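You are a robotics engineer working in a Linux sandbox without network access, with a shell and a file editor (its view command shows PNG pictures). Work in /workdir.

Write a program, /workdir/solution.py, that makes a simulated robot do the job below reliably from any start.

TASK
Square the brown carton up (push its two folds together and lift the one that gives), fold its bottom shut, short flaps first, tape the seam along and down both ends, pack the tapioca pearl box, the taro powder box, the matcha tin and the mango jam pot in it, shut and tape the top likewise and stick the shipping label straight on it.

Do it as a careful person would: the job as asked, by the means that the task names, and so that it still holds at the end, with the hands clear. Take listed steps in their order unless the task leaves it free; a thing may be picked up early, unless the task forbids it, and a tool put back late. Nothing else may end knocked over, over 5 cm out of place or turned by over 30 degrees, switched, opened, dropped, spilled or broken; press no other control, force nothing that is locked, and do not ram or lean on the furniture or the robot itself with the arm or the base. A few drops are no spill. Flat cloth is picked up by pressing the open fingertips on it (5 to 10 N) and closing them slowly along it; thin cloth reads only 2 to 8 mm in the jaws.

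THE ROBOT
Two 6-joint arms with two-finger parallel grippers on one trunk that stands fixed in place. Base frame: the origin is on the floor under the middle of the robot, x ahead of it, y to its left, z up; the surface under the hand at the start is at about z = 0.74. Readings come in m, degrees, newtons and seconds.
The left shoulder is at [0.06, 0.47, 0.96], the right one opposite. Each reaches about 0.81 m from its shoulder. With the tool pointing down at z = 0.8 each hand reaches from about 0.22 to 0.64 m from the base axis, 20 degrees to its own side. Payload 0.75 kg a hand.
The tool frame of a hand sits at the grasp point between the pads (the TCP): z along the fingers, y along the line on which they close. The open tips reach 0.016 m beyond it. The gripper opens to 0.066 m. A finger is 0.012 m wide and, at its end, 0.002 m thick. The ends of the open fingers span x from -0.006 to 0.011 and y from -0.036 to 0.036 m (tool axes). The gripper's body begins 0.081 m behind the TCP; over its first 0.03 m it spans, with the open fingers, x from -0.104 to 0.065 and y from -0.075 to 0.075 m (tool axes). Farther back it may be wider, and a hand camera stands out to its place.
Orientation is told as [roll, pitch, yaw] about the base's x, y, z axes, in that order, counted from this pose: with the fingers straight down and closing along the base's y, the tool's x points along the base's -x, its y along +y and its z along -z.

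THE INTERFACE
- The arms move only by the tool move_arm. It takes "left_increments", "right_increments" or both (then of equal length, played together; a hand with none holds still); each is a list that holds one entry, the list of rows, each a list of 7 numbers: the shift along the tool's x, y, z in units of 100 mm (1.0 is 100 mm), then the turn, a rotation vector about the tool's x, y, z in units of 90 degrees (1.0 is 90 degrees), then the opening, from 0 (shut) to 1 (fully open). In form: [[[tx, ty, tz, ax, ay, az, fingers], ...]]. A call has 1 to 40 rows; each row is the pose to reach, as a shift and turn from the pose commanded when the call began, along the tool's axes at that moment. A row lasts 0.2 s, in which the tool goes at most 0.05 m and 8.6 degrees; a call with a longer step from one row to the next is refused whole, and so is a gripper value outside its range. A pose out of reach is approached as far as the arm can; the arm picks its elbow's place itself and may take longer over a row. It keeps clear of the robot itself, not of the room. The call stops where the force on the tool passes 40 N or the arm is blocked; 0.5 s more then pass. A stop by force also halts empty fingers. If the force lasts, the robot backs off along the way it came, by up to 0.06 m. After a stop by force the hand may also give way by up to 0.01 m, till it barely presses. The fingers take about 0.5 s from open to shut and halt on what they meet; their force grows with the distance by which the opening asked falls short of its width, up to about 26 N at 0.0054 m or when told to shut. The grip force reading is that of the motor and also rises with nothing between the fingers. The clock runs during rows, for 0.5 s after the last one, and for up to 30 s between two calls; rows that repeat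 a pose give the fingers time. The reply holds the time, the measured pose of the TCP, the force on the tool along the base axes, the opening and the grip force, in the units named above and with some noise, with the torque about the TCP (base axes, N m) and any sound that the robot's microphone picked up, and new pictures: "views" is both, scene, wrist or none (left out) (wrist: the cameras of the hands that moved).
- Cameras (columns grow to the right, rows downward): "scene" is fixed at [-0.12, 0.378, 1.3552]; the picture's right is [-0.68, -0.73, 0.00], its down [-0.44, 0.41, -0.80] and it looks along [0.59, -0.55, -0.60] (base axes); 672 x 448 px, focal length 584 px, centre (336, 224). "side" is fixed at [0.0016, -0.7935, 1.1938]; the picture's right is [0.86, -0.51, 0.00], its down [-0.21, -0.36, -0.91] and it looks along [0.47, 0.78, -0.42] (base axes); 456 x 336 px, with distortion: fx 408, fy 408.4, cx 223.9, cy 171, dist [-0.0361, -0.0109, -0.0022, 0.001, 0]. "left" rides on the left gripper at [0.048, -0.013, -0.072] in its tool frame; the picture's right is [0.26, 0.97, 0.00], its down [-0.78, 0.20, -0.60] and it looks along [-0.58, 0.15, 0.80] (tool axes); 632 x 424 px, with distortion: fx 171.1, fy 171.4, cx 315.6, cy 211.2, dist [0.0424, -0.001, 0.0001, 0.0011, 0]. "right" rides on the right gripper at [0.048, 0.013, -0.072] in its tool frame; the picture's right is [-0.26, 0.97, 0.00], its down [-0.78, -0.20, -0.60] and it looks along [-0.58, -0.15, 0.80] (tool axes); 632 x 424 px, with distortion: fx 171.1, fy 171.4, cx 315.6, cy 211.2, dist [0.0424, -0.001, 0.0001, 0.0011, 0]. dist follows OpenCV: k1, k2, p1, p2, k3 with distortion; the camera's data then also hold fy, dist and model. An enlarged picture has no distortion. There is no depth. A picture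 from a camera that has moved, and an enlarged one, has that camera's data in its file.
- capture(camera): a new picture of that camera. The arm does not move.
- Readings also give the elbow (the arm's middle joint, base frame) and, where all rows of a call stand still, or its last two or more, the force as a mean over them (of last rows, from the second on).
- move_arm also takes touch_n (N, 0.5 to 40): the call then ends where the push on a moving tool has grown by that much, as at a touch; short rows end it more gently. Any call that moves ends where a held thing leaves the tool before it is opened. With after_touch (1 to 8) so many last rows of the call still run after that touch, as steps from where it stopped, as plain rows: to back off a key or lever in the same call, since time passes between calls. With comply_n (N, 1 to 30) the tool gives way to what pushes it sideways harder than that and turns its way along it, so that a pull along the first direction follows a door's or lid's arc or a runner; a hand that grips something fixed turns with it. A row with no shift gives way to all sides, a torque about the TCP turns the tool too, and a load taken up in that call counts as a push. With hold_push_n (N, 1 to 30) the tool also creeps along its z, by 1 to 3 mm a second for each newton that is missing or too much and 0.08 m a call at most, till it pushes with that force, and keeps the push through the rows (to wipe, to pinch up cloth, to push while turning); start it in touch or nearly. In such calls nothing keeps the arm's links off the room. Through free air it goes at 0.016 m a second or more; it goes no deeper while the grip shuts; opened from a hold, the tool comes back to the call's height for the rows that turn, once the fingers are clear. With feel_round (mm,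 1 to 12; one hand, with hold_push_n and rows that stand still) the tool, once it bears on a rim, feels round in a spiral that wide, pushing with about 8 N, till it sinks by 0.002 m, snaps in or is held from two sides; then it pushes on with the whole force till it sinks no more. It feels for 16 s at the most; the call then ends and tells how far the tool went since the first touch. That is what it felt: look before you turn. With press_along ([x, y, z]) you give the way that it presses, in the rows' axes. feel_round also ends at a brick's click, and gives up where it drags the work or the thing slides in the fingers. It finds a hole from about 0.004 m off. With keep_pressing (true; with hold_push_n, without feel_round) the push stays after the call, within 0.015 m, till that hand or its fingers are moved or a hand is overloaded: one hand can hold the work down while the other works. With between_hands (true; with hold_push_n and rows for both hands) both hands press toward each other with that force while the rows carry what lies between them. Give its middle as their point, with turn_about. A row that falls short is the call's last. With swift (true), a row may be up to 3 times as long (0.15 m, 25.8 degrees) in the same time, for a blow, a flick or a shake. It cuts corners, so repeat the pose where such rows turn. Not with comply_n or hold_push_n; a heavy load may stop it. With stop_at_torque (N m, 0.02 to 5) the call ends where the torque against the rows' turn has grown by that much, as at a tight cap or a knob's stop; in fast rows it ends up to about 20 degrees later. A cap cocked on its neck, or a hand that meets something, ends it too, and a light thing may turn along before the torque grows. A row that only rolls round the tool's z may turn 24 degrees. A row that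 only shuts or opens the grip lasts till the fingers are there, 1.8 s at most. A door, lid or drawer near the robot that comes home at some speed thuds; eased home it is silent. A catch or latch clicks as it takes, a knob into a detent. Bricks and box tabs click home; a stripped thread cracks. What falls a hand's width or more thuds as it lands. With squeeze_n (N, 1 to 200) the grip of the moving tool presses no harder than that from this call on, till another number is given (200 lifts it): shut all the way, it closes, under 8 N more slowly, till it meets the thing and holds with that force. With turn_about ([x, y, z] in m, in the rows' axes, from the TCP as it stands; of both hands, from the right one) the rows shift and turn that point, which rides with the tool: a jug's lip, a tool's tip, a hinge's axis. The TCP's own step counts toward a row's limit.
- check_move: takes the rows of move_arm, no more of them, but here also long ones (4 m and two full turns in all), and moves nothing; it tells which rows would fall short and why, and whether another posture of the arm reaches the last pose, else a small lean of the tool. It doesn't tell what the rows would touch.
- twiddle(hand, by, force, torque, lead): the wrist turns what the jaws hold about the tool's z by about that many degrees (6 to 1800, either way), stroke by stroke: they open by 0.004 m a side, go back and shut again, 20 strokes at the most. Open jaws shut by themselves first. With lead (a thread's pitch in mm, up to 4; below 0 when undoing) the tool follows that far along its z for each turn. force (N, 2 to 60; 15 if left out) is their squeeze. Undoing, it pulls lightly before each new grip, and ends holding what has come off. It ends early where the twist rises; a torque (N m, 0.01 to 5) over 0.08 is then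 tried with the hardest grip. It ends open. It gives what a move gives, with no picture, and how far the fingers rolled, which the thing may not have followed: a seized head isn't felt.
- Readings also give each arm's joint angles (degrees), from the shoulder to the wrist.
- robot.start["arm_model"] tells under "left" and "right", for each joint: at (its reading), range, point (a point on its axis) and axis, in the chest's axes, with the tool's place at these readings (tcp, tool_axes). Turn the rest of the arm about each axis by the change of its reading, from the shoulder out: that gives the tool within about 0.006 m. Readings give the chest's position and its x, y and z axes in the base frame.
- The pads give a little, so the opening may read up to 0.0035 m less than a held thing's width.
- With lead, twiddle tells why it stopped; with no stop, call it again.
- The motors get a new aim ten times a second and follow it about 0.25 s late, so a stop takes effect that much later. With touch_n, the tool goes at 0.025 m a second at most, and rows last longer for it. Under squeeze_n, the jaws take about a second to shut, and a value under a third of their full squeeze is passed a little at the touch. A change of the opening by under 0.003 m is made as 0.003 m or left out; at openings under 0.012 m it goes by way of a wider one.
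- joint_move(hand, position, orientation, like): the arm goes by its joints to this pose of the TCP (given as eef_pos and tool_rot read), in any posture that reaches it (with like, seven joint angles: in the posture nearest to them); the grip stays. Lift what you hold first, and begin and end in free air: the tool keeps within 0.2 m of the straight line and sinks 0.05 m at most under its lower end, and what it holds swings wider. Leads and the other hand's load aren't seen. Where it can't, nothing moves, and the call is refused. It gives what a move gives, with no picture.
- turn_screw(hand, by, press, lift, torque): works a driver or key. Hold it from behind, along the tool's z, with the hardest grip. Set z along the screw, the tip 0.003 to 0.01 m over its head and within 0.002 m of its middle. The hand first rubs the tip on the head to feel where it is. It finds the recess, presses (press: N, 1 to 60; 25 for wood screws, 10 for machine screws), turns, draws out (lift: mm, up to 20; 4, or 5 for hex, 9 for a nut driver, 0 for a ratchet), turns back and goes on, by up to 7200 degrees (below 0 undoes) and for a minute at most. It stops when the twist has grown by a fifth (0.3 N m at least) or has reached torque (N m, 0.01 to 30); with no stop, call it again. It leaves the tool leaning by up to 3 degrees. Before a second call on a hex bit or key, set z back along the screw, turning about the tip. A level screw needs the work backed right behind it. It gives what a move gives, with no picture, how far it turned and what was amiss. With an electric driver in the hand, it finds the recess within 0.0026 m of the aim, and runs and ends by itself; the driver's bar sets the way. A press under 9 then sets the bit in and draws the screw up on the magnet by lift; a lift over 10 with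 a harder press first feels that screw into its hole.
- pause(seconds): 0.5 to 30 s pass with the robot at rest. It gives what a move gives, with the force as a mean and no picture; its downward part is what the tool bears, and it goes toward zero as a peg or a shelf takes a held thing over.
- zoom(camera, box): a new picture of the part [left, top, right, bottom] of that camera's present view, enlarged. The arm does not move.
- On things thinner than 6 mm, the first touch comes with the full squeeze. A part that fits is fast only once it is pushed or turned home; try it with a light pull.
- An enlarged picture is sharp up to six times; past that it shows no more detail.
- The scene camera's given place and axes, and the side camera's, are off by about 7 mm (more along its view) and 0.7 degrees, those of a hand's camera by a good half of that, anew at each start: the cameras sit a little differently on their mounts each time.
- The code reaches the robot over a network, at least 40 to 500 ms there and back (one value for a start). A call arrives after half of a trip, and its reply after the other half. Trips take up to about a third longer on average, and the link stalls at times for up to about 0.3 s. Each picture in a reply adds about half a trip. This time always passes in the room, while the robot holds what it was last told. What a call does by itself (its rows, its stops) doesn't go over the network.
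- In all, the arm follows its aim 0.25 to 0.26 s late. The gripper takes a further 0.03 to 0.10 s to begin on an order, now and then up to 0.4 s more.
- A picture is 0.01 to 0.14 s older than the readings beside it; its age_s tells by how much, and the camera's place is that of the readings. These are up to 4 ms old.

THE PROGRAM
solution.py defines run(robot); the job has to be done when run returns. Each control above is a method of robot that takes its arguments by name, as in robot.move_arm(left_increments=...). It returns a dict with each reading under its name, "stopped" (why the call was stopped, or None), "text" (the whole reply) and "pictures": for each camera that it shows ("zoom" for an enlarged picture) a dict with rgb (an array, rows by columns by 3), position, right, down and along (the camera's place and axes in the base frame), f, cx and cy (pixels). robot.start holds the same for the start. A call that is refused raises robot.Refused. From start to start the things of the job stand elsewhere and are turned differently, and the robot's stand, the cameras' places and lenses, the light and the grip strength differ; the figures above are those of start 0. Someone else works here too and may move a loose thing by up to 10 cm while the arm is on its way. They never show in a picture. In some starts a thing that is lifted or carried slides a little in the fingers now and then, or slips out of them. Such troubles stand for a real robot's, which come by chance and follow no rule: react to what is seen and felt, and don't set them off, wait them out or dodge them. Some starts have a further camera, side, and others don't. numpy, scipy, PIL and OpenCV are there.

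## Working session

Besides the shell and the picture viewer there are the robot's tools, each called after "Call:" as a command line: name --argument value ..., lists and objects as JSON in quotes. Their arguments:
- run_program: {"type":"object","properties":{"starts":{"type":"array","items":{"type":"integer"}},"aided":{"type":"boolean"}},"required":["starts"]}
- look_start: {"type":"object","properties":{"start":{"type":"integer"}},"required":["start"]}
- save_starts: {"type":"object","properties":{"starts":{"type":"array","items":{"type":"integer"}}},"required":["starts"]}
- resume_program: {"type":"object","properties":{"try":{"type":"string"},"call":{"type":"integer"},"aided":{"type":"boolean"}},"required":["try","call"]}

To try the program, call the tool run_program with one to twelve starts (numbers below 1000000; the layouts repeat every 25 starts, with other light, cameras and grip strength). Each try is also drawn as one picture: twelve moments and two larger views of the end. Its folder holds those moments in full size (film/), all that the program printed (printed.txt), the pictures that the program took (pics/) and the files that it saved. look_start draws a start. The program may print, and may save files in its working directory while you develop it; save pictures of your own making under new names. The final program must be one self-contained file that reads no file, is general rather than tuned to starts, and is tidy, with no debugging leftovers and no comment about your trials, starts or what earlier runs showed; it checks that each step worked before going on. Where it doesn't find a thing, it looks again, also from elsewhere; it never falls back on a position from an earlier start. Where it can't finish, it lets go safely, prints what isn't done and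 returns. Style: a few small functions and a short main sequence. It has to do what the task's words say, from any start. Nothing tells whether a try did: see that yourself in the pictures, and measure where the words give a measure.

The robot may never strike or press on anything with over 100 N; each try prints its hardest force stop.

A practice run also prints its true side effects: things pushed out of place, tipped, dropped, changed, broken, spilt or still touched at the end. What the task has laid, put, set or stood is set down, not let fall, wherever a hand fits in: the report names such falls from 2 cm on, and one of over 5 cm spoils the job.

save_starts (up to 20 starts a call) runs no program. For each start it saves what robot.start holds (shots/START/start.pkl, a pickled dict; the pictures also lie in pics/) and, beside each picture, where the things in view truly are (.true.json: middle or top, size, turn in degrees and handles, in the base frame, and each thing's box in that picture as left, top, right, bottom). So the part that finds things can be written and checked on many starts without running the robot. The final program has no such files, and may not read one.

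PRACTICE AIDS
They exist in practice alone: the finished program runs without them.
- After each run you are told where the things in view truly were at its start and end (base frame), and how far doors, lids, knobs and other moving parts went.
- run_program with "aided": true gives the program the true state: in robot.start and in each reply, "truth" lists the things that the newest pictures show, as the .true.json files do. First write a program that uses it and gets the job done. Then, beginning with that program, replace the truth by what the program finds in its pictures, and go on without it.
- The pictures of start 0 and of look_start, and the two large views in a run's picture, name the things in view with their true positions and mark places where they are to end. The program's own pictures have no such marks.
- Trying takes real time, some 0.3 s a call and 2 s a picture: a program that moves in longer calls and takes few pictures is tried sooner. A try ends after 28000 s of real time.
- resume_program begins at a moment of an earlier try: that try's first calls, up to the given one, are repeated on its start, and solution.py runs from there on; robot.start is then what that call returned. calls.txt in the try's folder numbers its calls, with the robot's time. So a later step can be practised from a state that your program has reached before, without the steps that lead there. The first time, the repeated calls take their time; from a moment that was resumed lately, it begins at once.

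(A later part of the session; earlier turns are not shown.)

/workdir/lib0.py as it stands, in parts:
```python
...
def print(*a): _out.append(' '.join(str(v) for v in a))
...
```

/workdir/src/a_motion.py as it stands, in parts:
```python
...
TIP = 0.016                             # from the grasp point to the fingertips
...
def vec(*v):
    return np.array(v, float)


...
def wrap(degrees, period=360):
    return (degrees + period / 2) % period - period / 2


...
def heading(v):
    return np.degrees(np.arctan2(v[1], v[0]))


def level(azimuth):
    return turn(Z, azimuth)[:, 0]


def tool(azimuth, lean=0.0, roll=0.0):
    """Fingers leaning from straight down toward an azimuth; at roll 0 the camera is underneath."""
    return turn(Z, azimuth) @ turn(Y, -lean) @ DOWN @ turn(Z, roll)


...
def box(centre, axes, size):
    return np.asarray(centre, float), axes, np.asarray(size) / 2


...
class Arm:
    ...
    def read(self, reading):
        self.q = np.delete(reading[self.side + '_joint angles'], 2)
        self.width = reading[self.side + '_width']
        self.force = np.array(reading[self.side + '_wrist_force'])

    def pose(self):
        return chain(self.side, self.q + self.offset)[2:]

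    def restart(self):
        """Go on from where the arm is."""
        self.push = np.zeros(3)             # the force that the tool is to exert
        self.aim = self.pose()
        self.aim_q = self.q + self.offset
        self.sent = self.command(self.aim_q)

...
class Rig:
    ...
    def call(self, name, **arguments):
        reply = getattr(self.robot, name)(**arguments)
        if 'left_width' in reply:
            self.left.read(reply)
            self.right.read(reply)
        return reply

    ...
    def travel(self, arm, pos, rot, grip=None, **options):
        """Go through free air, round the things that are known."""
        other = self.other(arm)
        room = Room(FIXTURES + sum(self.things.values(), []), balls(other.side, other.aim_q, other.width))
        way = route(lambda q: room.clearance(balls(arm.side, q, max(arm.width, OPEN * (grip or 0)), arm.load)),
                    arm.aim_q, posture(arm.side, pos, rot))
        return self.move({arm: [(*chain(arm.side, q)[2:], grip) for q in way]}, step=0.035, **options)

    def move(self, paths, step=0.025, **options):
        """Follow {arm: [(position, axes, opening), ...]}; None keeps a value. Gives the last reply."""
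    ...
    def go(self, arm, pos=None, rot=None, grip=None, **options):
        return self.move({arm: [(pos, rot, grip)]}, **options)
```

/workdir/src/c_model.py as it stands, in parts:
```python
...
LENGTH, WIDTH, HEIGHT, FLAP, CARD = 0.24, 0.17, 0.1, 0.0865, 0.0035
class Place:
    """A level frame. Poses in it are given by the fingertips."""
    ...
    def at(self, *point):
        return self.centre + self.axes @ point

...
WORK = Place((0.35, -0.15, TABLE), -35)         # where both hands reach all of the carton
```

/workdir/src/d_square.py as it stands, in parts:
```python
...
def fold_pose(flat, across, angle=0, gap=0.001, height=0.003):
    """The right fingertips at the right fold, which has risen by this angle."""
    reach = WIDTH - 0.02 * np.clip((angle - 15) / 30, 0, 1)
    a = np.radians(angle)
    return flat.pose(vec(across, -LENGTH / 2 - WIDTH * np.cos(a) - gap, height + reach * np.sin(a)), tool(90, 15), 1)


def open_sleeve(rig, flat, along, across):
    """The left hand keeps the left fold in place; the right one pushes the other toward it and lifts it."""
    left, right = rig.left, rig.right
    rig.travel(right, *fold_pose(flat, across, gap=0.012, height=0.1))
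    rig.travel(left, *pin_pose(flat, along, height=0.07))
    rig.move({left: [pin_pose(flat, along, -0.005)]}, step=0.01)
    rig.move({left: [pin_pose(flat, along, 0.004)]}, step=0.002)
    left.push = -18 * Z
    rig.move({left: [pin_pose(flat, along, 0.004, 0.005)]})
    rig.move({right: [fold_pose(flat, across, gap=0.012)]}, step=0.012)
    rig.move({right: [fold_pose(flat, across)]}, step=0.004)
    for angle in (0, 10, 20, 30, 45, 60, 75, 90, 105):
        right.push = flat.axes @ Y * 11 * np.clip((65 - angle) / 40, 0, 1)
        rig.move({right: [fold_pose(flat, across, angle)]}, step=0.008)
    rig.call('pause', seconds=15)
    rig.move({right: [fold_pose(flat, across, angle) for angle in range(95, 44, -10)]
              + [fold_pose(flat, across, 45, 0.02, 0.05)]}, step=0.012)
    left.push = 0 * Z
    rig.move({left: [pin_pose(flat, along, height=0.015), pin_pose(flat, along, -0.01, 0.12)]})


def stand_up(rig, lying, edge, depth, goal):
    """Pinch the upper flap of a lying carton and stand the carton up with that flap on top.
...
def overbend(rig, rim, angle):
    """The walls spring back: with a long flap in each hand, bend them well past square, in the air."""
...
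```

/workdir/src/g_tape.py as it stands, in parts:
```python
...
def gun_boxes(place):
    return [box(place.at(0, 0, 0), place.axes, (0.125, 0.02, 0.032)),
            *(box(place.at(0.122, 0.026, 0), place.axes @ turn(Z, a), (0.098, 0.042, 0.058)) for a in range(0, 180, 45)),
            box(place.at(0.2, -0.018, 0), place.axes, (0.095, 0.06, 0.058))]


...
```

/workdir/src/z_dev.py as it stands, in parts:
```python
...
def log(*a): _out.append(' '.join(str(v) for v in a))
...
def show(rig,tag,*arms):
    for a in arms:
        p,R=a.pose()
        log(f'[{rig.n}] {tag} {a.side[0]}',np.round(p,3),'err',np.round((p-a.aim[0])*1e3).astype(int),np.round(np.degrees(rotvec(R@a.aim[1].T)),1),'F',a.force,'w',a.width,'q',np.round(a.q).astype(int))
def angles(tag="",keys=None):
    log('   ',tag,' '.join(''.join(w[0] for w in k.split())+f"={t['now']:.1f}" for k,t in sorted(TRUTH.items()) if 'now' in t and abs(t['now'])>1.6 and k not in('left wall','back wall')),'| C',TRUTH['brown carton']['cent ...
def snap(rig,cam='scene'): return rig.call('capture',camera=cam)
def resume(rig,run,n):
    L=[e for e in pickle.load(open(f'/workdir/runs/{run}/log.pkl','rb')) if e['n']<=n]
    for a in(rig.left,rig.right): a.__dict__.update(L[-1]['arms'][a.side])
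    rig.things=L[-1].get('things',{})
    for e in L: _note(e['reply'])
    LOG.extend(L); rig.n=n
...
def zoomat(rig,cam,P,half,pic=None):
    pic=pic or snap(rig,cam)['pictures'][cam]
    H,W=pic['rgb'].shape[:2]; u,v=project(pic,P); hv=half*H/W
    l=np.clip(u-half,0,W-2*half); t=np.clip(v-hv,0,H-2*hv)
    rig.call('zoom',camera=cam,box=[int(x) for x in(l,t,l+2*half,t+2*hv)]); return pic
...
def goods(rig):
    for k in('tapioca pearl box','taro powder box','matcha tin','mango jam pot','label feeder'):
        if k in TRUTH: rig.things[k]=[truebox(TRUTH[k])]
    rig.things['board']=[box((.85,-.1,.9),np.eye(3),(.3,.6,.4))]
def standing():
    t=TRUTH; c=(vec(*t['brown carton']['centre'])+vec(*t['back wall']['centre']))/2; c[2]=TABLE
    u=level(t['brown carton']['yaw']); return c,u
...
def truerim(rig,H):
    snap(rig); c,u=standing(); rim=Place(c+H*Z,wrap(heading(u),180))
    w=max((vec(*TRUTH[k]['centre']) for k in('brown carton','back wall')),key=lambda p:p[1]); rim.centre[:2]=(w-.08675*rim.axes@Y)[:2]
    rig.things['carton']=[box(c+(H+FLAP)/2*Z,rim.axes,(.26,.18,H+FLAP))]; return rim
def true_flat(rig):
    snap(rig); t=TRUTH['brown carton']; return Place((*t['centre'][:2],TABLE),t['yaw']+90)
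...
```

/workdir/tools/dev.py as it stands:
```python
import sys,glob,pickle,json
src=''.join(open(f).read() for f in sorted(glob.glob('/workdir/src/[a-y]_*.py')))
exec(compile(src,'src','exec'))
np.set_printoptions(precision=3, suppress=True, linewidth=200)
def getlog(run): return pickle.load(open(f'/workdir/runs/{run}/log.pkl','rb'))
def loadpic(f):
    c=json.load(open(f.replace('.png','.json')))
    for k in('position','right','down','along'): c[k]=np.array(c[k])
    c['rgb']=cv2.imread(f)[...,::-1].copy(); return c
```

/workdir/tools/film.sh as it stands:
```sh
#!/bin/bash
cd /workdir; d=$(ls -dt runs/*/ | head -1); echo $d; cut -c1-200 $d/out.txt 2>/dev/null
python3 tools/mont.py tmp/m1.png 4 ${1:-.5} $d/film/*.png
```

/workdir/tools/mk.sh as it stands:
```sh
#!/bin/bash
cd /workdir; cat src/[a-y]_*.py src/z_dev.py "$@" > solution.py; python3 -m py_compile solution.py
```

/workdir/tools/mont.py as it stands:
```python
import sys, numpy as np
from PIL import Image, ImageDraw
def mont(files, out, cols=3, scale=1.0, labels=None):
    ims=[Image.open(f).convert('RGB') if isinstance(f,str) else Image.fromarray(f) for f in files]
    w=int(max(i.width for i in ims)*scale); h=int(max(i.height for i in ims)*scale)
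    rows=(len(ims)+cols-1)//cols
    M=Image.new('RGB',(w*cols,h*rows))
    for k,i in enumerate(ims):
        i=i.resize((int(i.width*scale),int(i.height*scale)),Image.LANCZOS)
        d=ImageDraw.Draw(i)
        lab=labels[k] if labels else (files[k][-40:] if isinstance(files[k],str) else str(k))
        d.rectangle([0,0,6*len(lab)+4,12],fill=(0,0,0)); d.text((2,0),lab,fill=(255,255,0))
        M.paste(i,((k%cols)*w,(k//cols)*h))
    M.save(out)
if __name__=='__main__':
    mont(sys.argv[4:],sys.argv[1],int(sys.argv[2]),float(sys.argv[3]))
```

Call:
resume_program --try "066_start9" --call 399 --aided true

```text
start 9: the program ran to its end; ended at 1095 s after 49 calls; force stops 0; side effects: parcel label is still touched; picture: runs/068_start9/film.png
truly, at the start (base frame, m): brown carton middle [0.39, -0.105, 0.742], turned -90.0 degrees; tapioca pearl box middle [0.25, 0.088, 0.76], turned -162.0 degrees; brown carton inside top [0.345, -0.105, 0.828], turned -90.0 degrees; taro powder box middle [0.399, 0.269, 0.758], turned 6.0 degrees; matcha tin middle [0.445, 0.09, 0.76], turned -90.0 degrees; mango jam pot middle [0.379, 0.181, 0.76], turned -120.0 degrees; shipping label middle [0.555, 0.14, 0.815], turned -90.0 degrees; brown carton left bottom flap middle [0.3, -0.07, 0.749], turned to 0.0 degrees (shut 90.0, open 0.0); brown carton front bottom flap middle [0.296, -0.105, 0.742], turned to 0.0 degrees (shut 90.0, open 0.0); brown carton left wall middle [0.39, -0.07, 0.749], turned to 2.0 degrees (shut 90.0, open 0.0); label feeder middle [0.581, 0.14, 0.777], turned -90.0 degrees; brown carton back bottom flap middle [0.296, -0.275, 0.752], turned to 0.0 degrees (shut 90.0, open 0.0); brown carton left top flap middle [0.48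, -0.07, 0.749], turned to 0.0 degrees (shut 90.0, open 0.0); brown carton back wall middle [0.39, -0.275, 0.752], turned to 178.0 degrees (shut 90.0, open 0.0); brown carton front top flap middle [0.484, -0.105, 0.742], turned to 0.0 degrees (shut 90.0, open 0.0); brown carton right bottom flap middle [0.3, -0.31, 0.745], turned to -0.0 degrees (shut 90.0, open 0.0)
truly, at the end (base frame, m): brown carton middle [0.418, -0.1, 0.792], turned -35.0 degrees; shipping label middle [0.428, 0.144, 0.841], turned -90.0 degrees; red tape gun middle [0.42, -0.519, 0.769], turned 10.0 degrees; label feeder middle [0.581, 0.14, 0.777], turned -90.0 degrees; brown carton front top flap middle [0.393, -0.135, 0.843], turned to 90.3 degrees (shut 90.0, open 0.0); brown carton left wall middle [0.268, -0.102, 0.792], turned to 89.9 degrees (shut 90.0, open 0.0); brown carton left top flap middle [0.303, -0.126, 0.839], turned to 90.0 degrees (shut 90.0, open 0.0); brown carton back wall middle [0.318, -0.243, 0.792], turned to 90.1 degrees (shut 90.0, open 0.0); brown carton right wall middle [0.468, -0.241, 0.792], turned to 89.9 degrees (shut 90.0, open 0.0); brown carton right top flap middle [0.433, -0.216, 0.839], turned to 90.0 degrees (shut 90.0, open 0.0); brown carton back top flap middle [0.343, -0.207, 0.843], turned to 90.2 degrees (shut 90.0, open 0.0)
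truly, parts that move: brown carton left bottom flap turns from 90 (shut) to 0 (open) degrees: 0 at the start, 0 to 0 on the way, 0 at the end; brown carton front bottom flap turns from 90 (shut) to 0 (open) degrees: 0 at the start, 0 to 0 on the way, 0 at the end; brown carton left wall turns from 90 (shut) to 0 (open) degrees: 2 at the start, 2 to 89.9 on the way, 89.9 at the end; brown carton back bottom flap turns from 90 (shut) to 0 (open) degrees: 0 at the start, 0 to 90 on the way, 90 at the end; brown carton left top flap turns from 90 (shut) to 0 (open) degrees: 0 at the start, 0 to 90 on the way, 90 at the end; brown carton back wall turns from 90 (shut) to 0 (open) degrees: 178 at the start, 90.1 to 178 on the way, 90.1 at the end; brown carton front top flap turns from 90 (shut) to 0 (open) degrees: 0 at the start, 0 to 90.3 on the way, 90.3 at the end; brown carton right bottom flap turns from 90 (shut) to 0 (open) degrees: -0 at the start, -0 to -0 on the way, -0 at the end
```

```bash
cd /workdir && cut -c1-200 runs/068*/out.txt; python3 tools/mont.py tmp/m1.png 3 .68 runs/068*/pics/*zoom.png $(ls runs/068*/pics/*left.png | tail -1)
```

```text
grasp sag 12.6 twist -0.0 [ 0.0432  0.0021 -0.0037]
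[404] TEXT heard: rip
[405] TEXT heard: rip
[407] TEXT heard: rip
[408] TEXT heard: rip, rip, rip, rip
[412] TEXT heard: rip, rip, rip, rip
[415] TEXT heard: rip
[416] TEXT heard: rip
[418] TEXT heard: snap
[1, 4, 4, 2]
[ 0.331 -0.552  0.769] 10.0
    end bbf=90.0 btf=90.2 fbf=90.0 ftf=90.3 lbf=89.7 ltf=90.0 rbf=89.7 rtf=90.0 rw=89.9 | C [0.418, -0.1, 0.792] -35.0 90
call 427
plan left 32 min [  58.   38.  111. -106.   55.   57.] max [  58.   38.  111. -106.   55.   57.] step 0.0
[436] pinch l [0.5   0.139 0.827] err [ 3 -1  6] [ 0.1 -0.8  0.3] F [-9.3  5.  10.3] w 0.0002 q [  52   41  104 -106   52   51]
[439] pull l [0.48  0.141 0.826] err [-1  1  0] [ 0.2  0.2 -0.1] F [ 2.9 -1.9 -2.9] w 0.0002 q [  54   39  107 -105   52   52]
{'name': 'shipping label', 'centre': [0.536, 0.142, 0.822], 'size': [0.076, 0.114, 0.0], 'yaw': -90.0, 'tilt': 14, 'foot_top_z': [0.813, 0.83]}
[442] pull l [0.44  0.142 0.841] err [0 2 0] [ 0.1 -0.1  0.3] F [ 3.  -2.7 -3. ] w 0.0002 q [  58   35  113 -101   55   53]
{'name': 'shipping label', 'centre': [0.496, 0.143, 0.829], 'size': [0.076, 0.114, 0.0], 'yaw': -90.0, 'tilt': 14, 'foot_top_z': [0.815, 0.843]}
[445] pull l [0.379 0.141 0.871] err [-1  1  0] [ 0.2 -0.2  0.3] F [ 0.8 -2.1 -3. ] w 0.0002 q [ 67  27 120 -93  60  51]
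{'name': 'shipping label', 'centre': [0.428, 0.144, 0.841], 'size': [0.076, 0.114, 0.0], 'yaw': -90.0, 'tilt': 37, 'foot_top_z': [0.81, 0.872]}
```

View /workdir/tmp/m1.png

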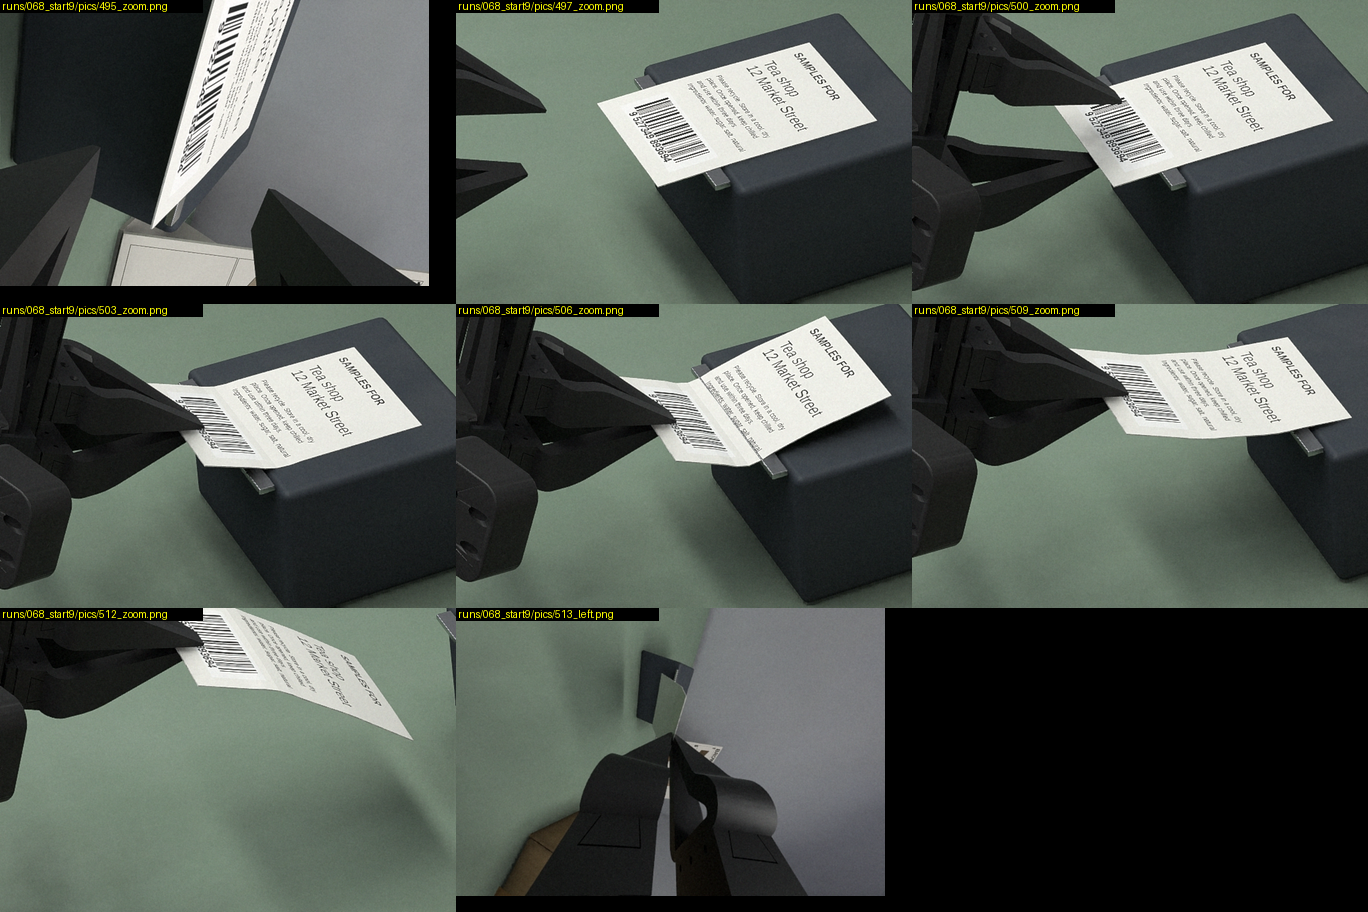

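```bash
cd /workdir
cat > src/h_label.py <<'E'


# ---------------------------------------------------------------- the label

LABEL = 0.114, 0.076
LABEL_HEIGHT = 0.075
LABEL_PLACE = vec(-0.025, 0.044, 0)     # on the left long flap, beside the seam
LABEL_END = vec(0.009 - LABEL[0] / 2, 0, 0)


def take_label(rig, label):
    """Pinch the end that stands out over the feeder and draw the label off."""
    arm, rot = rig.left, tool(0, 72, 90)
    rig.travel(arm, *label.pose(LABEL_END + vec(-0.045, 0, 0.015), rot, 0.45))
    rig.move({arm: [label.pose(LABEL_END + 0.002 * Z, rot)]}, step=0.008)
    rig.go(arm, grip=0)
    rig.move({arm: [label.pose(LABEL_END + vec(-back, 0, up), rot) for back, up in
                    ((0.02, 0.012), (0.07, 0.04), (0.1, 0.13))]}, step=0.012)
    arm.load = [(0, y, z, 0.045) for y, z in ((0, 0.04), (0.03, 0.085), (-0.03, 0.085))]


def lay_label(rig, top):
    """The far end, which droops, lands first. The right hand holds the label down while the left lets go."""
    left, right, rot = rig.left, rig.right, tool(0, 66, 90)

    def pinch(*offset, grip=None):
        return top.pose(LABEL_PLACE + LABEL_END + offset, rot, grip)

    def press(along, across, height):
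        return top.pose(LABEL_PLACE + vec(along, across, height), tool(110, 20), 0)

    rig.travel(left, *pinch(0.02, 0, 0.1))
    rig.move({left: [pinch(0.022, 0, 0.065), pinch(0.009, 0, 0.045), pinch(0.002, 0, 0.022), pinch(0, 0, 0.005)]},
             step=0.006)
    left.load = []
    DEV(rig, 'laid')
    rig.travel(right, *press(0.02, 0, 0.05))
    rig.move({right: [press(0.02, 0, 0.001)]}, step=0.008)
    right.push = -7 * Z
    rig.go(right)
    DEV(rig, 'pressed')
    rig.move({left: [pinch(0, 0, 0.008, grip=0.15)]})
    rig.move({left: [pinch(-0.03, 0, 0.01), pinch(-0.06, 0, 0.06)]}, step=0.006)
    DEV(rig, 'released')
    rig.travel(left, vec(0.3, 0.2, 1.0), tool(-60, 20))
    rig.move({right: [press(along, across, 0) for along, across in
                      ((0.047, 0), (-0.047, 0), (-0.047, 0.026), (0.047, 0.026), (0.047, -0.026), (-0.047, -0.026))]},
             step=0.008)
    right.push = 0 * Z
    rig.go(right, right.aim[0] + 0.1 * Z)
    DEV(rig, 'smoothed')
E
cat > exp/e34.py <<'E'
def DEV(rig,tag):
    zoomat(rig,'scene',TOP.at(-.02,.03,0),90); t=TRUTH['shipping label']; log(tag,np.round(TOP.axes.T@(vec(*t['centre'])-TOP.centre)*1e3),t['yaw']+90-TOP.yaw,t['tilt'],t['foot_top_z'],rig.left.force,rig.right.force)
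def main(rig):
    global TOP
    resume(rig,'068_start9',427); L,R=rig.left,rig.right; H=.1035
    TOP=top=truerim(rig,H+CARD); rig.things['carton']=[box(top.at(0,0,-.054),top.axes,(.247,.177,.107))]
    t=TRUTH['shipping label']; lab=Place(t['centre'],t['yaw']+90)
    take_label(rig,lab); lay_label(rig,top); zoomat(rig,'right',top.at(-.02,.03,0),130); angles()
E
tools/mk.sh exp/e34.py
```

```text
(no output)
```

Call:
resume_program --try "068_start9" --call 427 --aided true

```text
start 9: the program ran to its end; ended at 1136 s after 26 calls; force stops 0; side effects: none; picture: runs/069_start9/film.png
truly, at the start (base frame, m): brown carton middle [0.39, -0.105, 0.742], turned -90.0 degrees; tapioca pearl box middle [0.25, 0.088, 0.76], turned -162.0 degrees; brown carton inside top [0.345, -0.105, 0.828], turned -90.0 degrees; taro powder box middle [0.399, 0.269, 0.758], turned 6.0 degrees; matcha tin middle [0.445, 0.09, 0.76], turned -90.0 degrees; mango jam pot middle [0.379, 0.181, 0.76], turned -120.0 degrees; shipping label middle [0.555, 0.14, 0.815], turned -90.0 degrees; brown carton left bottom flap middle [0.3, -0.07, 0.749], turned to 0.0 degrees (shut 90.0, open 0.0); brown carton front bottom flap middle [0.296, -0.105, 0.742], turned to 0.0 degrees (shut 90.0, open 0.0); brown carton left wall middle [0.39, -0.07, 0.749], turned to 2.0 degrees (shut 90.0, open 0.0); label feeder middle [0.581, 0.14, 0.777], turned -90.0 degrees; brown carton back bottom flap middle [0.296, -0.275, 0.752], turned to 0.0 degrees (shut 90.0, open 0.0); brown carton left top flap middle [0.48, -0.07, 0.749], turned to 0.0 degrees (shut 90.0, open 0.0); brown carton back wall middle [0.39, -0.275, 0.752], turned to 178.0 degrees (shut 90.0, open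 0.0); brown carton front top flap middle [0.484, -0.105, 0.742], turned to 0.0 degrees (shut 90.0, open 0.0); brown carton right bottom flap middle [0.3, -0.31, 0.745], turned to -0.0 degrees (shut 90.0, open 0.0)
truly, at the end (base frame, m): brown carton middle [0.397, -0.091, 0.792], turned -43.0 degrees; shipping label middle [0.351, -0.102, 0.845], turned -133.0 degrees; brown carton front top flap middle [0.367, -0.123, 0.843], turned to 90.2 degrees (shut 90.0, open 0.0); brown carton left top flap middle [0.28, -0.101, 0.839], turned to 90.0 degrees (shut 90.0, open 0.0); brown carton back top flap middle [0.308, -0.187, 0.843], turned to 89.9 degrees (shut 90.0, open 0.0); brown carton right top flap middle [0.396, -0.208, 0.839], turned to 90.0 degrees (shut 90.0, open 0.0); brown carton left wall middle [0.248, -0.072, 0.792], turned to 89.9 degrees (shut 90.0, open 0.0); brown carton back wall middle [0.279, -0.219, 0.792], turned to 90.1 degrees (shut 90.0, open 0.0); brown carton right wall middle [0.427, -0.237, 0.792], turned to 89.9 degrees (shut 90.0, open 0.0); label feeder middle [0.581, 0.14, 0.777], turned -90.0 degrees
truly, parts that move: brown carton left bottom flap turns from 90 (shut) to 0 (open) degrees: 0 at the start, 0 to 0 on the way, 0 at the end; brown carton front bottom flap turns from 90 (shut) to 0 (open) degrees: 0 at the start, 0 to 0 on the way, 0 at the end; brown carton left wall turns from 90 (shut) to 0 (open) degrees: 2 at the start, 2 to 89.9 on the way, 89.9 at the end; brown carton back bottom flap turns from 90 (shut) to 0 (open) degrees: 0 at the start, 0 to 90 on the way, 90 at the end; brown carton left top flap turns from 90 (shut) to 0 (open) degrees: 0 at the start, 0 to 90 on the way, 90 at the end; brown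 carton back wall turns from 90 (shut) to 0 (open) degrees: 178 at the start, 90.1 to 178 on the way, 90.1 at the end; brown carton front top flap turns from 90 (shut) to 0 (open) degrees: 0 at the start, 0 to 90.3 on the way, 90.2 at the end; brown carton right bottom flap turns from 90 (shut) to 0 (open) degrees: -0 at the start, -0 to -0 on the way, -0 at the end
```

```bash
cd /workdir && cut -c1-200 runs/069*/out.txt; python3 tools/mont.py tmp/m1.png 3 .68 runs/069*/pics/*zoom.png
```

```text
laid [-24.  47.   5.] 0.0 0 [0.844, 0.86] [0.3 1.3 3.8] [ 0.4 -0.4 -0.8]
pressed [-24.  47.   5.] 0.0 0 [0.844, 0.86] [-1.2  1.   4. ] [0.1 0.2 7. ]
released [-26.  47.  -2.] 0.0 0 [0.844, 0.847] [ 1.5 -4.6 -2.5] [1.4 0.1 7.6]
smoothed [-54.  47.  -2.] -8.0 0 [0.844, 0.847] [ 1.2 -1.6 -0.3] [ 0.5  0.5 -2. ]
     bbf=90.0 btf=89.9 fbf=90.0 ftf=90.2 lbf=89.7 ltf=90.0 rbf=89.7 rtf=90.0 rw=89.9 | C [0.397, -0.091, 0.792] -43.0 90
```

View /workdir/tmp/m1.png

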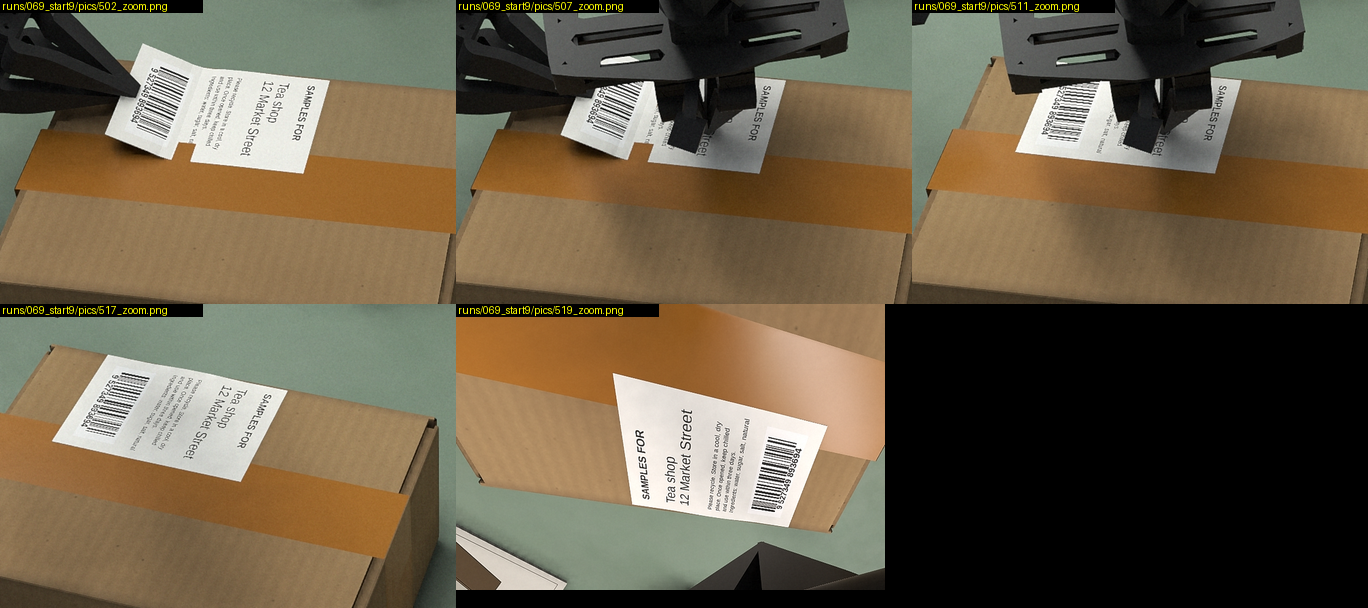

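```bash
cd /workdir
python3 - <<'E'
p='/workdir/src/h_label.py'; s=open(p).read()
s=s.replace("vec(-0.025, 0.044, 0) ","vec(-0.02, 0.041, 0) ")
s=s.replace("""    def press(along, across, height):
        return top.pose(LABEL_PLACE + vec(along, across, height), tool(110, 20), 0)
""","""    def press(along, across, height, grip=0):
        return top.pose(LABEL_PLACE + vec(along, across, height), tool(90, 20), grip)
""")
i=s.index("    rig.move({right: [press(along, across, 0) for"); j=s.index("    right.push = 0 * Z\n    rig.go(right, right.aim[0] + 0.1 * Z)")
s=s[:i]+"""    dabs = [press(along, across, height, 0.85) for across in (0.02, -0.02) for along in (0.021, 0.007, -0.007, -0.021)
            for height in (0.025, 0, -0.001, 0, 0.025)]
    rig.move({right: [press(0.02, 0, 0.025)] + dabs}, step=0.012)
"""+s[j:]
s=''.join(l for l in s.splitlines(True) if 'DEV(' not in l)
open(p,'w').write(s)
E
cat > exp/e35.py <<'E'
def main(rig):
    resume(rig,'018_start9',7); L,R=rig.left,rig.right
    for a in(L,R): a.load=[]; a.weight=(0,0*Z); a.point=TIP*Z; a.restart()
    goods(rig); flat=true_flat(rig); log(flat.centre,flat.yaw)
    rig.things['gun']=gun_boxes(Place((.328,-.55,.769),10)); rig.things['carton']=[box(flat.at(0,-.085,.007),flat.axes,(.273,.41,.014))]
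    open_sleeve(rig,flat,0,-.03); flat=true_flat(rig); angles('open'); a=TRUTH['right wall']['now']; log(a,flat.centre,flat.yaw)
    up=vec(0,-WIDTH*np.cos(np.radians(a)),WIDTH*np.sin(np.radians(a))+CARD*1.5); log(TRUTH['back wall']['centre'],flat.at(*up))
    rig.things['carton']=[box(flat.at(*(up/2)),flat.axes,(.273,.24-up[1],up[2]))]
    rig.travel(L,vec(.3,.15,1.1),tool(-60,20))
    slant=level(a)*(WIDTH+CARD)/2
    stand_up(rig,flat,up+vec(-.1365,.07,0),.273,Place(WORK.at(*(vec(.07,0,0)-slant)),WORK.yaw-90)); snap(rig); angles('up'); show(rig,'',R)
    c,u=standing(); rim=Place(c+.1865*Z,wrap(heading(u),180)); log(rim.centre,rim.yaw); a=TRUTH['right wall']['now']
    rig.things['carton']=[box(rim.at(0,0,-.05),rim.axes,(.32,.16,.273))]
    overbend(rig,rim,a); snap(rig); angles('square'); rig.call('pause',seconds=10); snap(rig); angles('10s')
E
tools/mk.sh exp/e35.py
```

```text
(no output)
```

Call:
resume_program --try "018_start9" --call 7 --aided true

```text
start 9: the program ran to its end; ended at 92 s after 25 calls; force stops 0; side effects: none; picture: runs/070_start9/film.png
truly, at the start (base frame, m): brown carton middle [0.39, -0.105, 0.742], turned -90.0 degrees; tapioca pearl box middle [0.25, 0.088, 0.76], turned -162.0 degrees; brown carton inside top [0.345, -0.105, 0.828], turned -90.0 degrees; taro powder box middle [0.399, 0.269, 0.758], turned 6.0 degrees; matcha tin middle [0.445, 0.09, 0.76], turned -90.0 degrees; mango jam pot middle [0.379, 0.181, 0.76], turned -120.0 degrees; shipping label middle [0.555, 0.14, 0.815], turned -90.0 degrees; brown carton left bottom flap middle [0.3, -0.07, 0.749], turned to 0.0 degrees (shut 90.0, open 0.0); brown carton front bottom flap middle [0.296, -0.105, 0.742], turned to 0.0 degrees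 (shut 90.0, open 0.0); brown carton left wall middle [0.39, -0.07, 0.749], turned to 2.0 degrees (shut 90.0, open 0.0); label feeder middle [0.581, 0.14, 0.777], turned -90.0 degrees; brown carton back bottom flap middle [0.296, -0.275, 0.752], turned to 0.0 degrees (shut 90.0, open 0.0); brown carton left top flap middle [0.48, -0.07, 0.749], turned to 0.0 degrees (shut 90.0, open 0.0); brown carton back wall middle [0.39, -0.275, 0.752], turned to 178.0 degrees (shut 90.0, open 0.0); brown carton front top flap middle [0.484, -0.105, 0.742], turned to 0.0 degrees (shut 90.0, open 0.0); brown carton right bottom flap middle [0.3, -0.31, 0.745], turned to -0.0 degrees (shut 90.0, open 0.0)
truly, at the end (base frame, m): brown carton middle [0.461, -0.082, 0.742], turned -86.0 degrees; tapioca pearl box middle [0.25, 0.088, 0.76], turned -162.0 degrees; brown carton inside top [0.417, -0.085, 0.829], turned -86.0 degrees; taro powder box middle [0.399, 0.269, 0.758], turned 6.0 degrees; matcha tin middle [0.445, 0.09, 0.76], turned -90.0 degrees; mango jam pot middle [0.379, 0.181, 0.76], turned -120.0 degrees; shipping label middle [0.555, 0.14, 0.815], turned -90.0 degrees; brown carton back bottom flap middle [0.376, -0.205, 0.869], turned to 0.0 degrees (shut 90.0, open 0.0); brown carton right bottom flap middle [0.384, -0.267, 0.805], turned to 1.4 degrees (shut 90.0, open 0.0); brown carton left bottom flap middle [0.367, -0.026, 0.806], turned to 0.5 degrees (shut 90.0, open 0.0); brown carton front bottom flap middle [0.367, -0.088, 0.742], turned to -0.1 degrees (shut 90.0, open 0.0); brown carton back wall middle [0.469, -0.199, 0.869], turned to 133.7 degrees (shut 90.0, open 0.0); brown carton right wall middle [0.474, -0.261, 0.804], turned to 46.3 degrees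 (shut 90.0, open 0.0); brown carton left wall middle [0.457, -0.019, 0.807], turned to 46.3 degrees (shut 90.0, open 0.0); brown carton back top flap middle [0.563, -0.192, 0.869], turned to 0.0 degrees (shut 90.0, open 0.0); brown carton right top flap middle [0.564, -0.255, 0.804], turned to -0.0 degrees (shut 90.0, open 0.0)
truly, parts that move: brown carton left bottom flap turns from 90 (shut) to 0 (open) degrees: 0 at the start, 0 to 0.5 on the way, 0.5 at the end; brown carton front bottom flap turns from 90 (shut) to 0 (open) degrees: 0 at the start, -0.1 to 0 on the way, -0.1 at the end; brown carton left wall turns from 90 (shut) to 0 (open) degrees: 2 at the start, 2 to 106.5 on the way, 46.3 at the end; brown carton back bottom flap turns from 90 (shut) to 0 (open) degrees: 0 at the start, 0 to 0 on the way, 0 at the end; brown carton left top flap turns from 90 (shut) to 0 (open) degrees: 0 at the start, 0 to 0 on the way, 0 at the end; brown carton back wall turns from 90 (shut) to 0 (open) degrees: 178 at the start, 73.5 to 178 on the way, 133.7 at the end; brown carton front top flap turns from 90 (shut) to 0 (open) degrees: 0 at the start, 0 to 0.1 on the way, 0.1 at the end; brown carton right bottom flap turns from 90 (shut) to 0 (open) degrees: -0 at the start, -0 to 1.6 on the way, 1.4 at the end
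```

```bash
cd /workdir && tools/film.sh .5
```

```text
runs/070_start9/
[ 0.459 -0.086  0.74 ] 3.0
    open rw=46.3 | C [0.461, -0.082, 0.742] -86.0 0
46.3 [ 0.461 -0.082  0.74 ] 4.0
[0.469, -0.199, 0.869] [ 0.4692 -0.1992  0.8682]
[32] TEXT right hand out of reach, approached as far as the arm can: row 1 (row 1: the arm would meet the robot's body; short by 0.005 m and 0.0 degrees)
Traceback (most recent call last):
  File "solution.py", line 827, in run
    try: main(rig)
         ~~~~^^^^^
  File "solution.py", line 916, in main
    stand_up(rig,flat,up+vec(-.1365,.07,0),.273,Place(WORK.at(*(vec(.07,0,0)-slant)),WORK.yaw-90)); snap(rig); angles('up'); show(rig,'',R)
    ~~~~~~~~^^^^^^^^^^^^^^^^^^^^^^^^^^^^^^^^^^^^^^^^^^^^^^^^^^^^^^^^^^^^^^^^^^^^^^^^^^^^^^^^^^^^^^
  File "solution.py", line 373, in stand_up
    rig.move({arm: [lying.pose(edge + bite * X, rot)]}, step=0.012)
    ~~~~~~~~^^^^^^^^^^^^^^^^^^^^^^^^^^^^^^^^^^^^^^^^^^^^^^^^^^^^^^^
  File "solution.py", line 883, in _devmove
    return must(r) if STRICT[0] and 'touch_n' not in k else r
           ~~~~^^^
  File "solution.py", line 865, in must
    if r['stopped'] or 'short by' in r['text']: raise Failed('stop')
                                                ^^^^^^^^^^^^^^^^^^^^
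<run_path>.Failed: stop
```

View /workdir/tmp/m1.png

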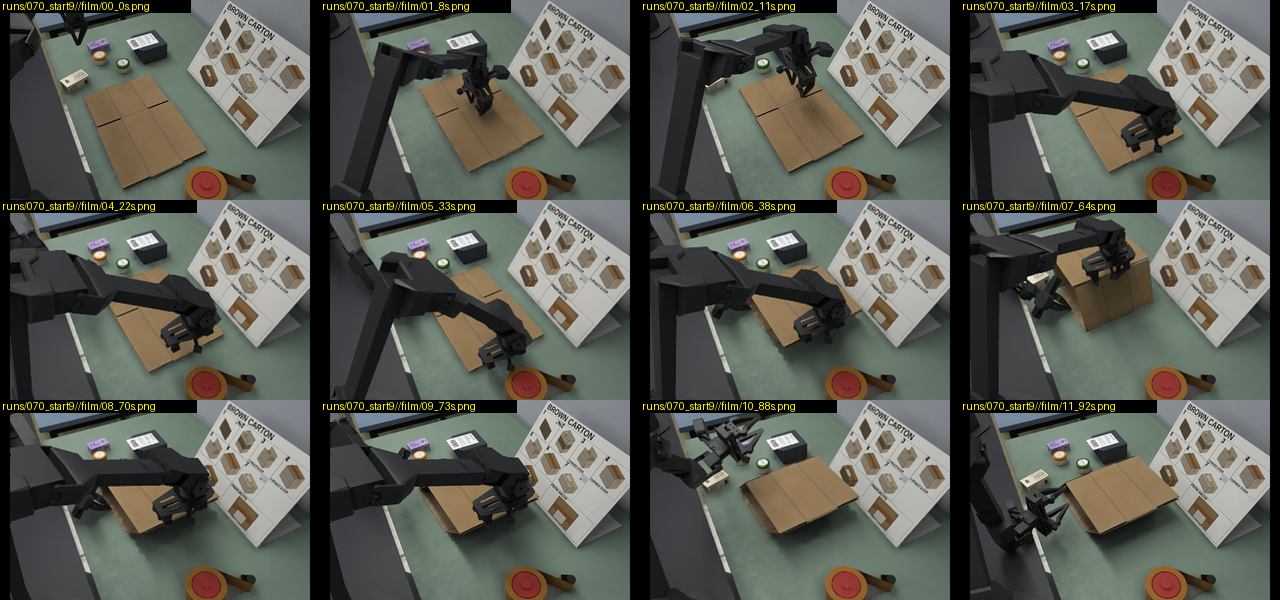

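```bash
cd /workdir
python3 - <<'E'
p='/workdir/exp/e35.py'; s=open(p).read()
s=s.replace("    slant=level(a)","    a=np.degrees(np.arcsin(np.sin(np.radians(a))+.022/WIDTH)); up=vec(0,-WIDTH*np.cos(np.radians(a)),WIDTH*np.sin(np.radians(a))+CARD*1.5)\n    slant=level(a)")
open(p,'w').write(s)
p='/workdir/src/d_square.py'; s=open(p).read()
s=s.replace("(0, 10, 20, 30, 45, 60, 75, 90, 105)","(0, 10, 20, 30, 45, 60, 75, 90, 100, 110)").replace("range(95, 44, -10)","range(100, 39, -10)").replace("fold_pose(flat, across, 45, 0.02, 0.05)","fold_pose(flat, across, 40, 0.02, 0.07)")
open(p,'w').write(s)
E
tools/mk.sh exp/e35.py
```

```text
(no output)
```

Call:
resume_program --try "018_start9" --call 7 --aided true

```text
start 9: the program ran to its end; ended at 114 s after 30 calls; force stops 1, the hardest at 40 N; side effects: parcel back bottom is still touched; parcel right top is still touched; parcel left bottom is still touched; picture: runs/071_start9/film.png
truly, at the start (base frame, m): brown carton middle [0.39, -0.105, 0.742], turned -90.0 degrees; tapioca pearl box middle [0.25, 0.088, 0.76], turned -162.0 degrees; brown carton inside top [0.345, -0.105, 0.828], turned -90.0 degrees; taro powder box middle [0.399, 0.269, 0.758], turned 6.0 degrees; matcha tin middle [0.445, 0.09, 0.76], turned -90.0 degrees; mango jam pot middle [0.379, 0.181, 0.76], turned -120.0 degrees; shipping label middle [0.555, 0.14, 0.815], turned -90.0 degrees; brown carton left bottom flap middle [0.3, -0.07, 0.749], turned to 0.0 degrees (shut 90.0, open 0.0); brown carton front bottom flap middle [0.296, -0.105, 0.742], turned to 0.0 degrees (shut 90.0, open 0.0); brown carton left wall middle [0.39, -0.07, 0.749], turned to 2.0 degrees (shut 90.0, open 0.0); label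 feeder middle [0.581, 0.14, 0.777], turned -90.0 degrees; brown carton back bottom flap middle [0.296, -0.275, 0.752], turned to 0.0 degrees (shut 90.0, open 0.0); brown carton left top flap middle [0.48, -0.07, 0.749], turned to 0.0 degrees (shut 90.0, open 0.0); brown carton back wall middle [0.39, -0.275, 0.752], turned to 178.0 degrees (shut 90.0, open 0.0); brown carton front top flap middle [0.484, -0.105, 0.742], turned to 0.0 degrees (shut 90.0, open 0.0); brown carton right bottom flap middle [0.3, -0.31, 0.745], turned to -0.0 degrees (shut 90.0, open 0.0)
truly, at the end (base frame, m): brown carton middle [0.332, -0.143, 0.871], turned -160.0 degrees; tapioca pearl box middle [0.25, 0.088, 0.76], turned -162.0 degrees; brown carton inside top [0.347, -0.203, 0.947], turned -160.0 degrees; taro powder box middle [0.399, 0.269, 0.758], turned 6.0 degrees; matcha tin middle [0.445, 0.09, 0.76], turned -90.0 degrees; mango jam pot middle [0.379, 0.181, 0.76], turned -120.0 degrees; shipping label middle [0.555, 0.14, 0.815], turned -90.0 degrees; brown carton left bottom flap middle [0.393, -0.148, 0.986], turned to 0.6 degrees (shut 90.0, open 0.0); brown carton back bottom flap middle [0.247, -0.266, 1.002], turned to -3.2 degrees (shut 90.0, open 0.0); brown carton front bottom flap middle [0.312, -0.11, 0.957], turned to -0.1 degrees (shut 90.0, open 0.0); brown carton left wall middle [0.413, -0.179, 0.904], turned to 49.6 degrees (shut 90.0, open 0.0); brown carton back wall middle [0.267, -0.297, 0.915], turned to 130.4 degrees (shut 90.0, open 0.0); brown carton right bottom flap middle [0.167, -0.229, 0.964], turned to 1.3 degrees (shut 90.0, open 0.0); brown carton left top flap middle [0.434, -0.212, 0.823], turned to -2.1 degrees (shut 90.0, open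 0.0); brown carton right wall middle [0.185, -0.261, 0.882], turned to 49.6 degrees (shut 90.0, open 0.0); brown carton back top flap middle [0.288, -0.333, 0.831], turned to -4.3 degrees (shut 90.0, open 0.0)
truly, parts that move: brown carton left bottom flap turns from 90 (shut) to 0 (open) degrees: 0 at the start, 0 to 0.6 on the way, 0.6 at the end; brown carton front bottom flap turns from 90 (shut) to 0 (open) degrees: 0 at the start, -0.1 to 0 on the way, -0.1 at the end; brown carton left wall turns from 90 (shut) to 0 (open) degrees: 2 at the start, 2 to 100.5 on the way, 49.6 at the end; brown carton back bottom flap turns from 90 (shut) to 0 (open) degrees: 0 at the start, -7.2 to 1 on the way, -3.2 at the end; brown carton left top flap turns from 90 (shut) to 0 (open) degrees: 0 at the start, -2.1 to 0 on the way, -2.1 at the end; brown carton back wall turns from 90 (shut) to 0 (open) degrees: 178 at the start, 68.2 to 178 on the way, 130.4 at the end; brown carton front top flap turns from 90 (shut) to 0 (open) degrees: 0 at the start, 0 to 6.3 on the way, 6.3 at the end; brown carton right bottom flap turns from 90 (shut) to 0 (open) degrees: -0 at the start, -0 to 1.4 on the way, 1.3 at the end
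```

```bash
cd /workdir && tools/film.sh .5
```

```text
runs/071_start9/
[ 0.459 -0.086  0.74 ] 3.0
    open rw=55.2 | C [0.461, -0.082, 0.742] -86.0 0
55.2 [ 0.461 -0.082  0.74 ] 4.0
[0.467, -0.178, 0.885] [ 0.4678 -0.1788  0.8848]
[37] STOP stopped in row 7 (right hand): the force on the tool passed its limit at 40 N (the readings are from after the stop); the commanded pose is now the me
Traceback (most recent call last):
  File "solution.py", line 827, in run
    try: main(rig)
         ~~~~^^^^^
  File "solution.py", line 917, in main
    stand_up(rig,flat,up+vec(-.1365,.07,0),.273,Place(WORK.at(*(vec(.07,0,0)-slant)),WORK.yaw-90)); snap(rig); angles('up'); show(rig,'',R)
    ~~~~~~~~^^^^^^^^^^^^^^^^^^^^^^^^^^^^^^^^^^^^^^^^^^^^^^^^^^^^^^^^^^^^^^^^^^^^^^^^^^^^^^^^^^^^^^
  File "solution.py", line 389, in stand_up
    rig.go(arm, arm.aim[0] - 0.06 * Z, step=0.01)
    ~~~~~~^^^^^^^^^^^^^^^^^^^^^^^^^^^^^^^^^^^^^^^
  File "solution.py", line 291, in go
    return self.move({arm: [(pos, rot, grip)]}, **options)
           ~~~~~~~~~^^^^^^^^^^^^^^^^^^^^^^^^^^^^^^^^^^^^^^
  File "solution.py", line 883, in _devmove
    return must(r) if STRICT[0] and 'touch_n' not in k else r
           ~~~~^^^
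  File "solution.py", line 865, in must
    if r['stopped'] or 'short by' in r['text']: raise Failed('stop')
                                                ^^^^^^^^^^^^^^^^^^^^
<run_path>.Failed: stop
```

View /workdir/tmp/m1.png

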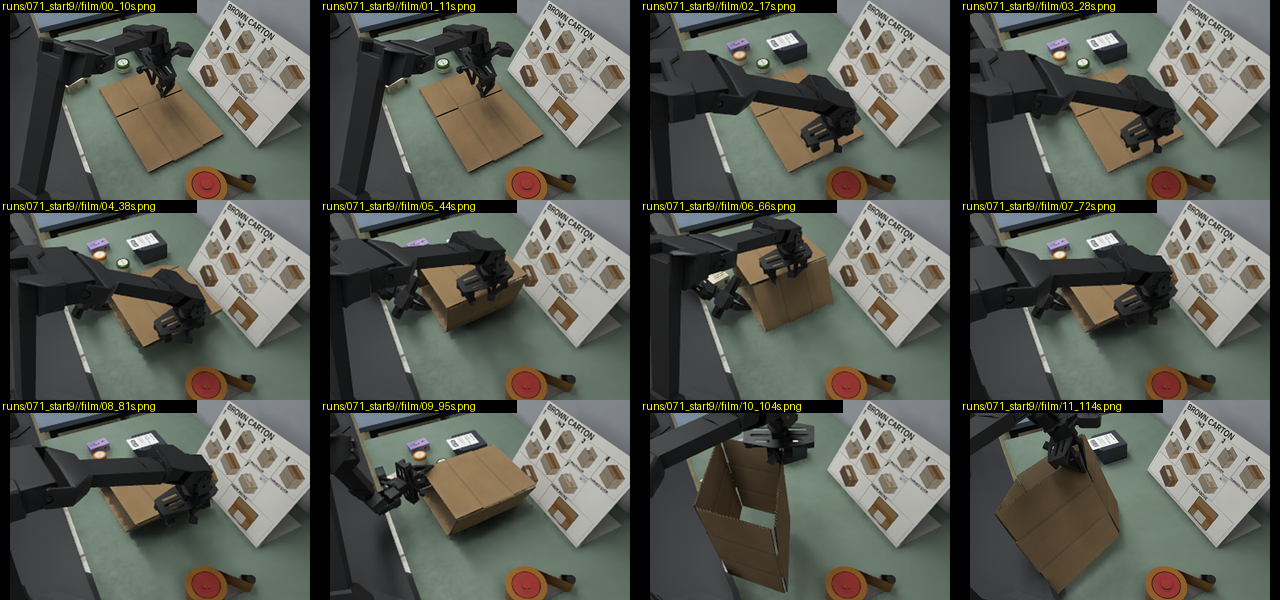

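```bash
cd /workdir && python3 - <<'E'
exec(open('/workdir/tools/dev.py').read())
for e in getlog('071_start9')[-6:]:
    r=e['reply']; print(e['n'],r['right_eef_pos'],r['right_tool_rot'],r['right_wrist_force'],r['right_ft_torque'],r['right_width'],r['right_joint angles'])
E
```

```text
32 [0.2761, -0.0841, 0.9114] [-90.3, -0.7, 117.8] [-0.8, 0.6, 1.4] [0.04, -0.08, -0.07] 0.066 [82.3, 28.9, 0.0, 131.9, -124.0, 79.4, 74.9]
33 [0.3442, -0.0693, 0.9121] [-90.6, -0.5, 117.5] [-1.2, -2.5, 2.2] [-0.01, 0.01, -0.06] 0.066 [70.9, 31.4, 0.0, 125.1, -134.3, 73.7, 73.9]
34 [0.3444, -0.0683, 0.9115] [-90.6, -0.7, 117.6] [-1.4, -2.5, -0.2] [0.08, 0.01, 0.03] 0.0026 [70.9, 31.5, 0.0, 124.9, -134.4, 73.7, 74.1]
35 [0.3943, -0.2487, 1.0479] [-0.9, -20.8, 63.2] [4.2, 1.8, 0.7] [0.02, 0.0, 0.04] 0.0026 [28.0, -3.6, 0.0, 99.0, 12.0, 67.3, -38.0]
36 [0.3436, -0.2392, 1.0618] [0.6, -25.2, -32.8] [6.3, 1.7, 8.3] [-0.18, -0.18, 0.55] 0.0131 [52.5, -2.3, 0.0, 96.0, -25.2, 84.1, 87.3]
37 [0.3523, -0.2267, 1.0295] [4.7, -26.8, -30.0] [2.7, 0.9, 2.3] [0.13, 0.08, 0.46] 0.0145 [53.0, -2.2, 0.0, 102.7, -27.2, 72.8, 88.5]
```

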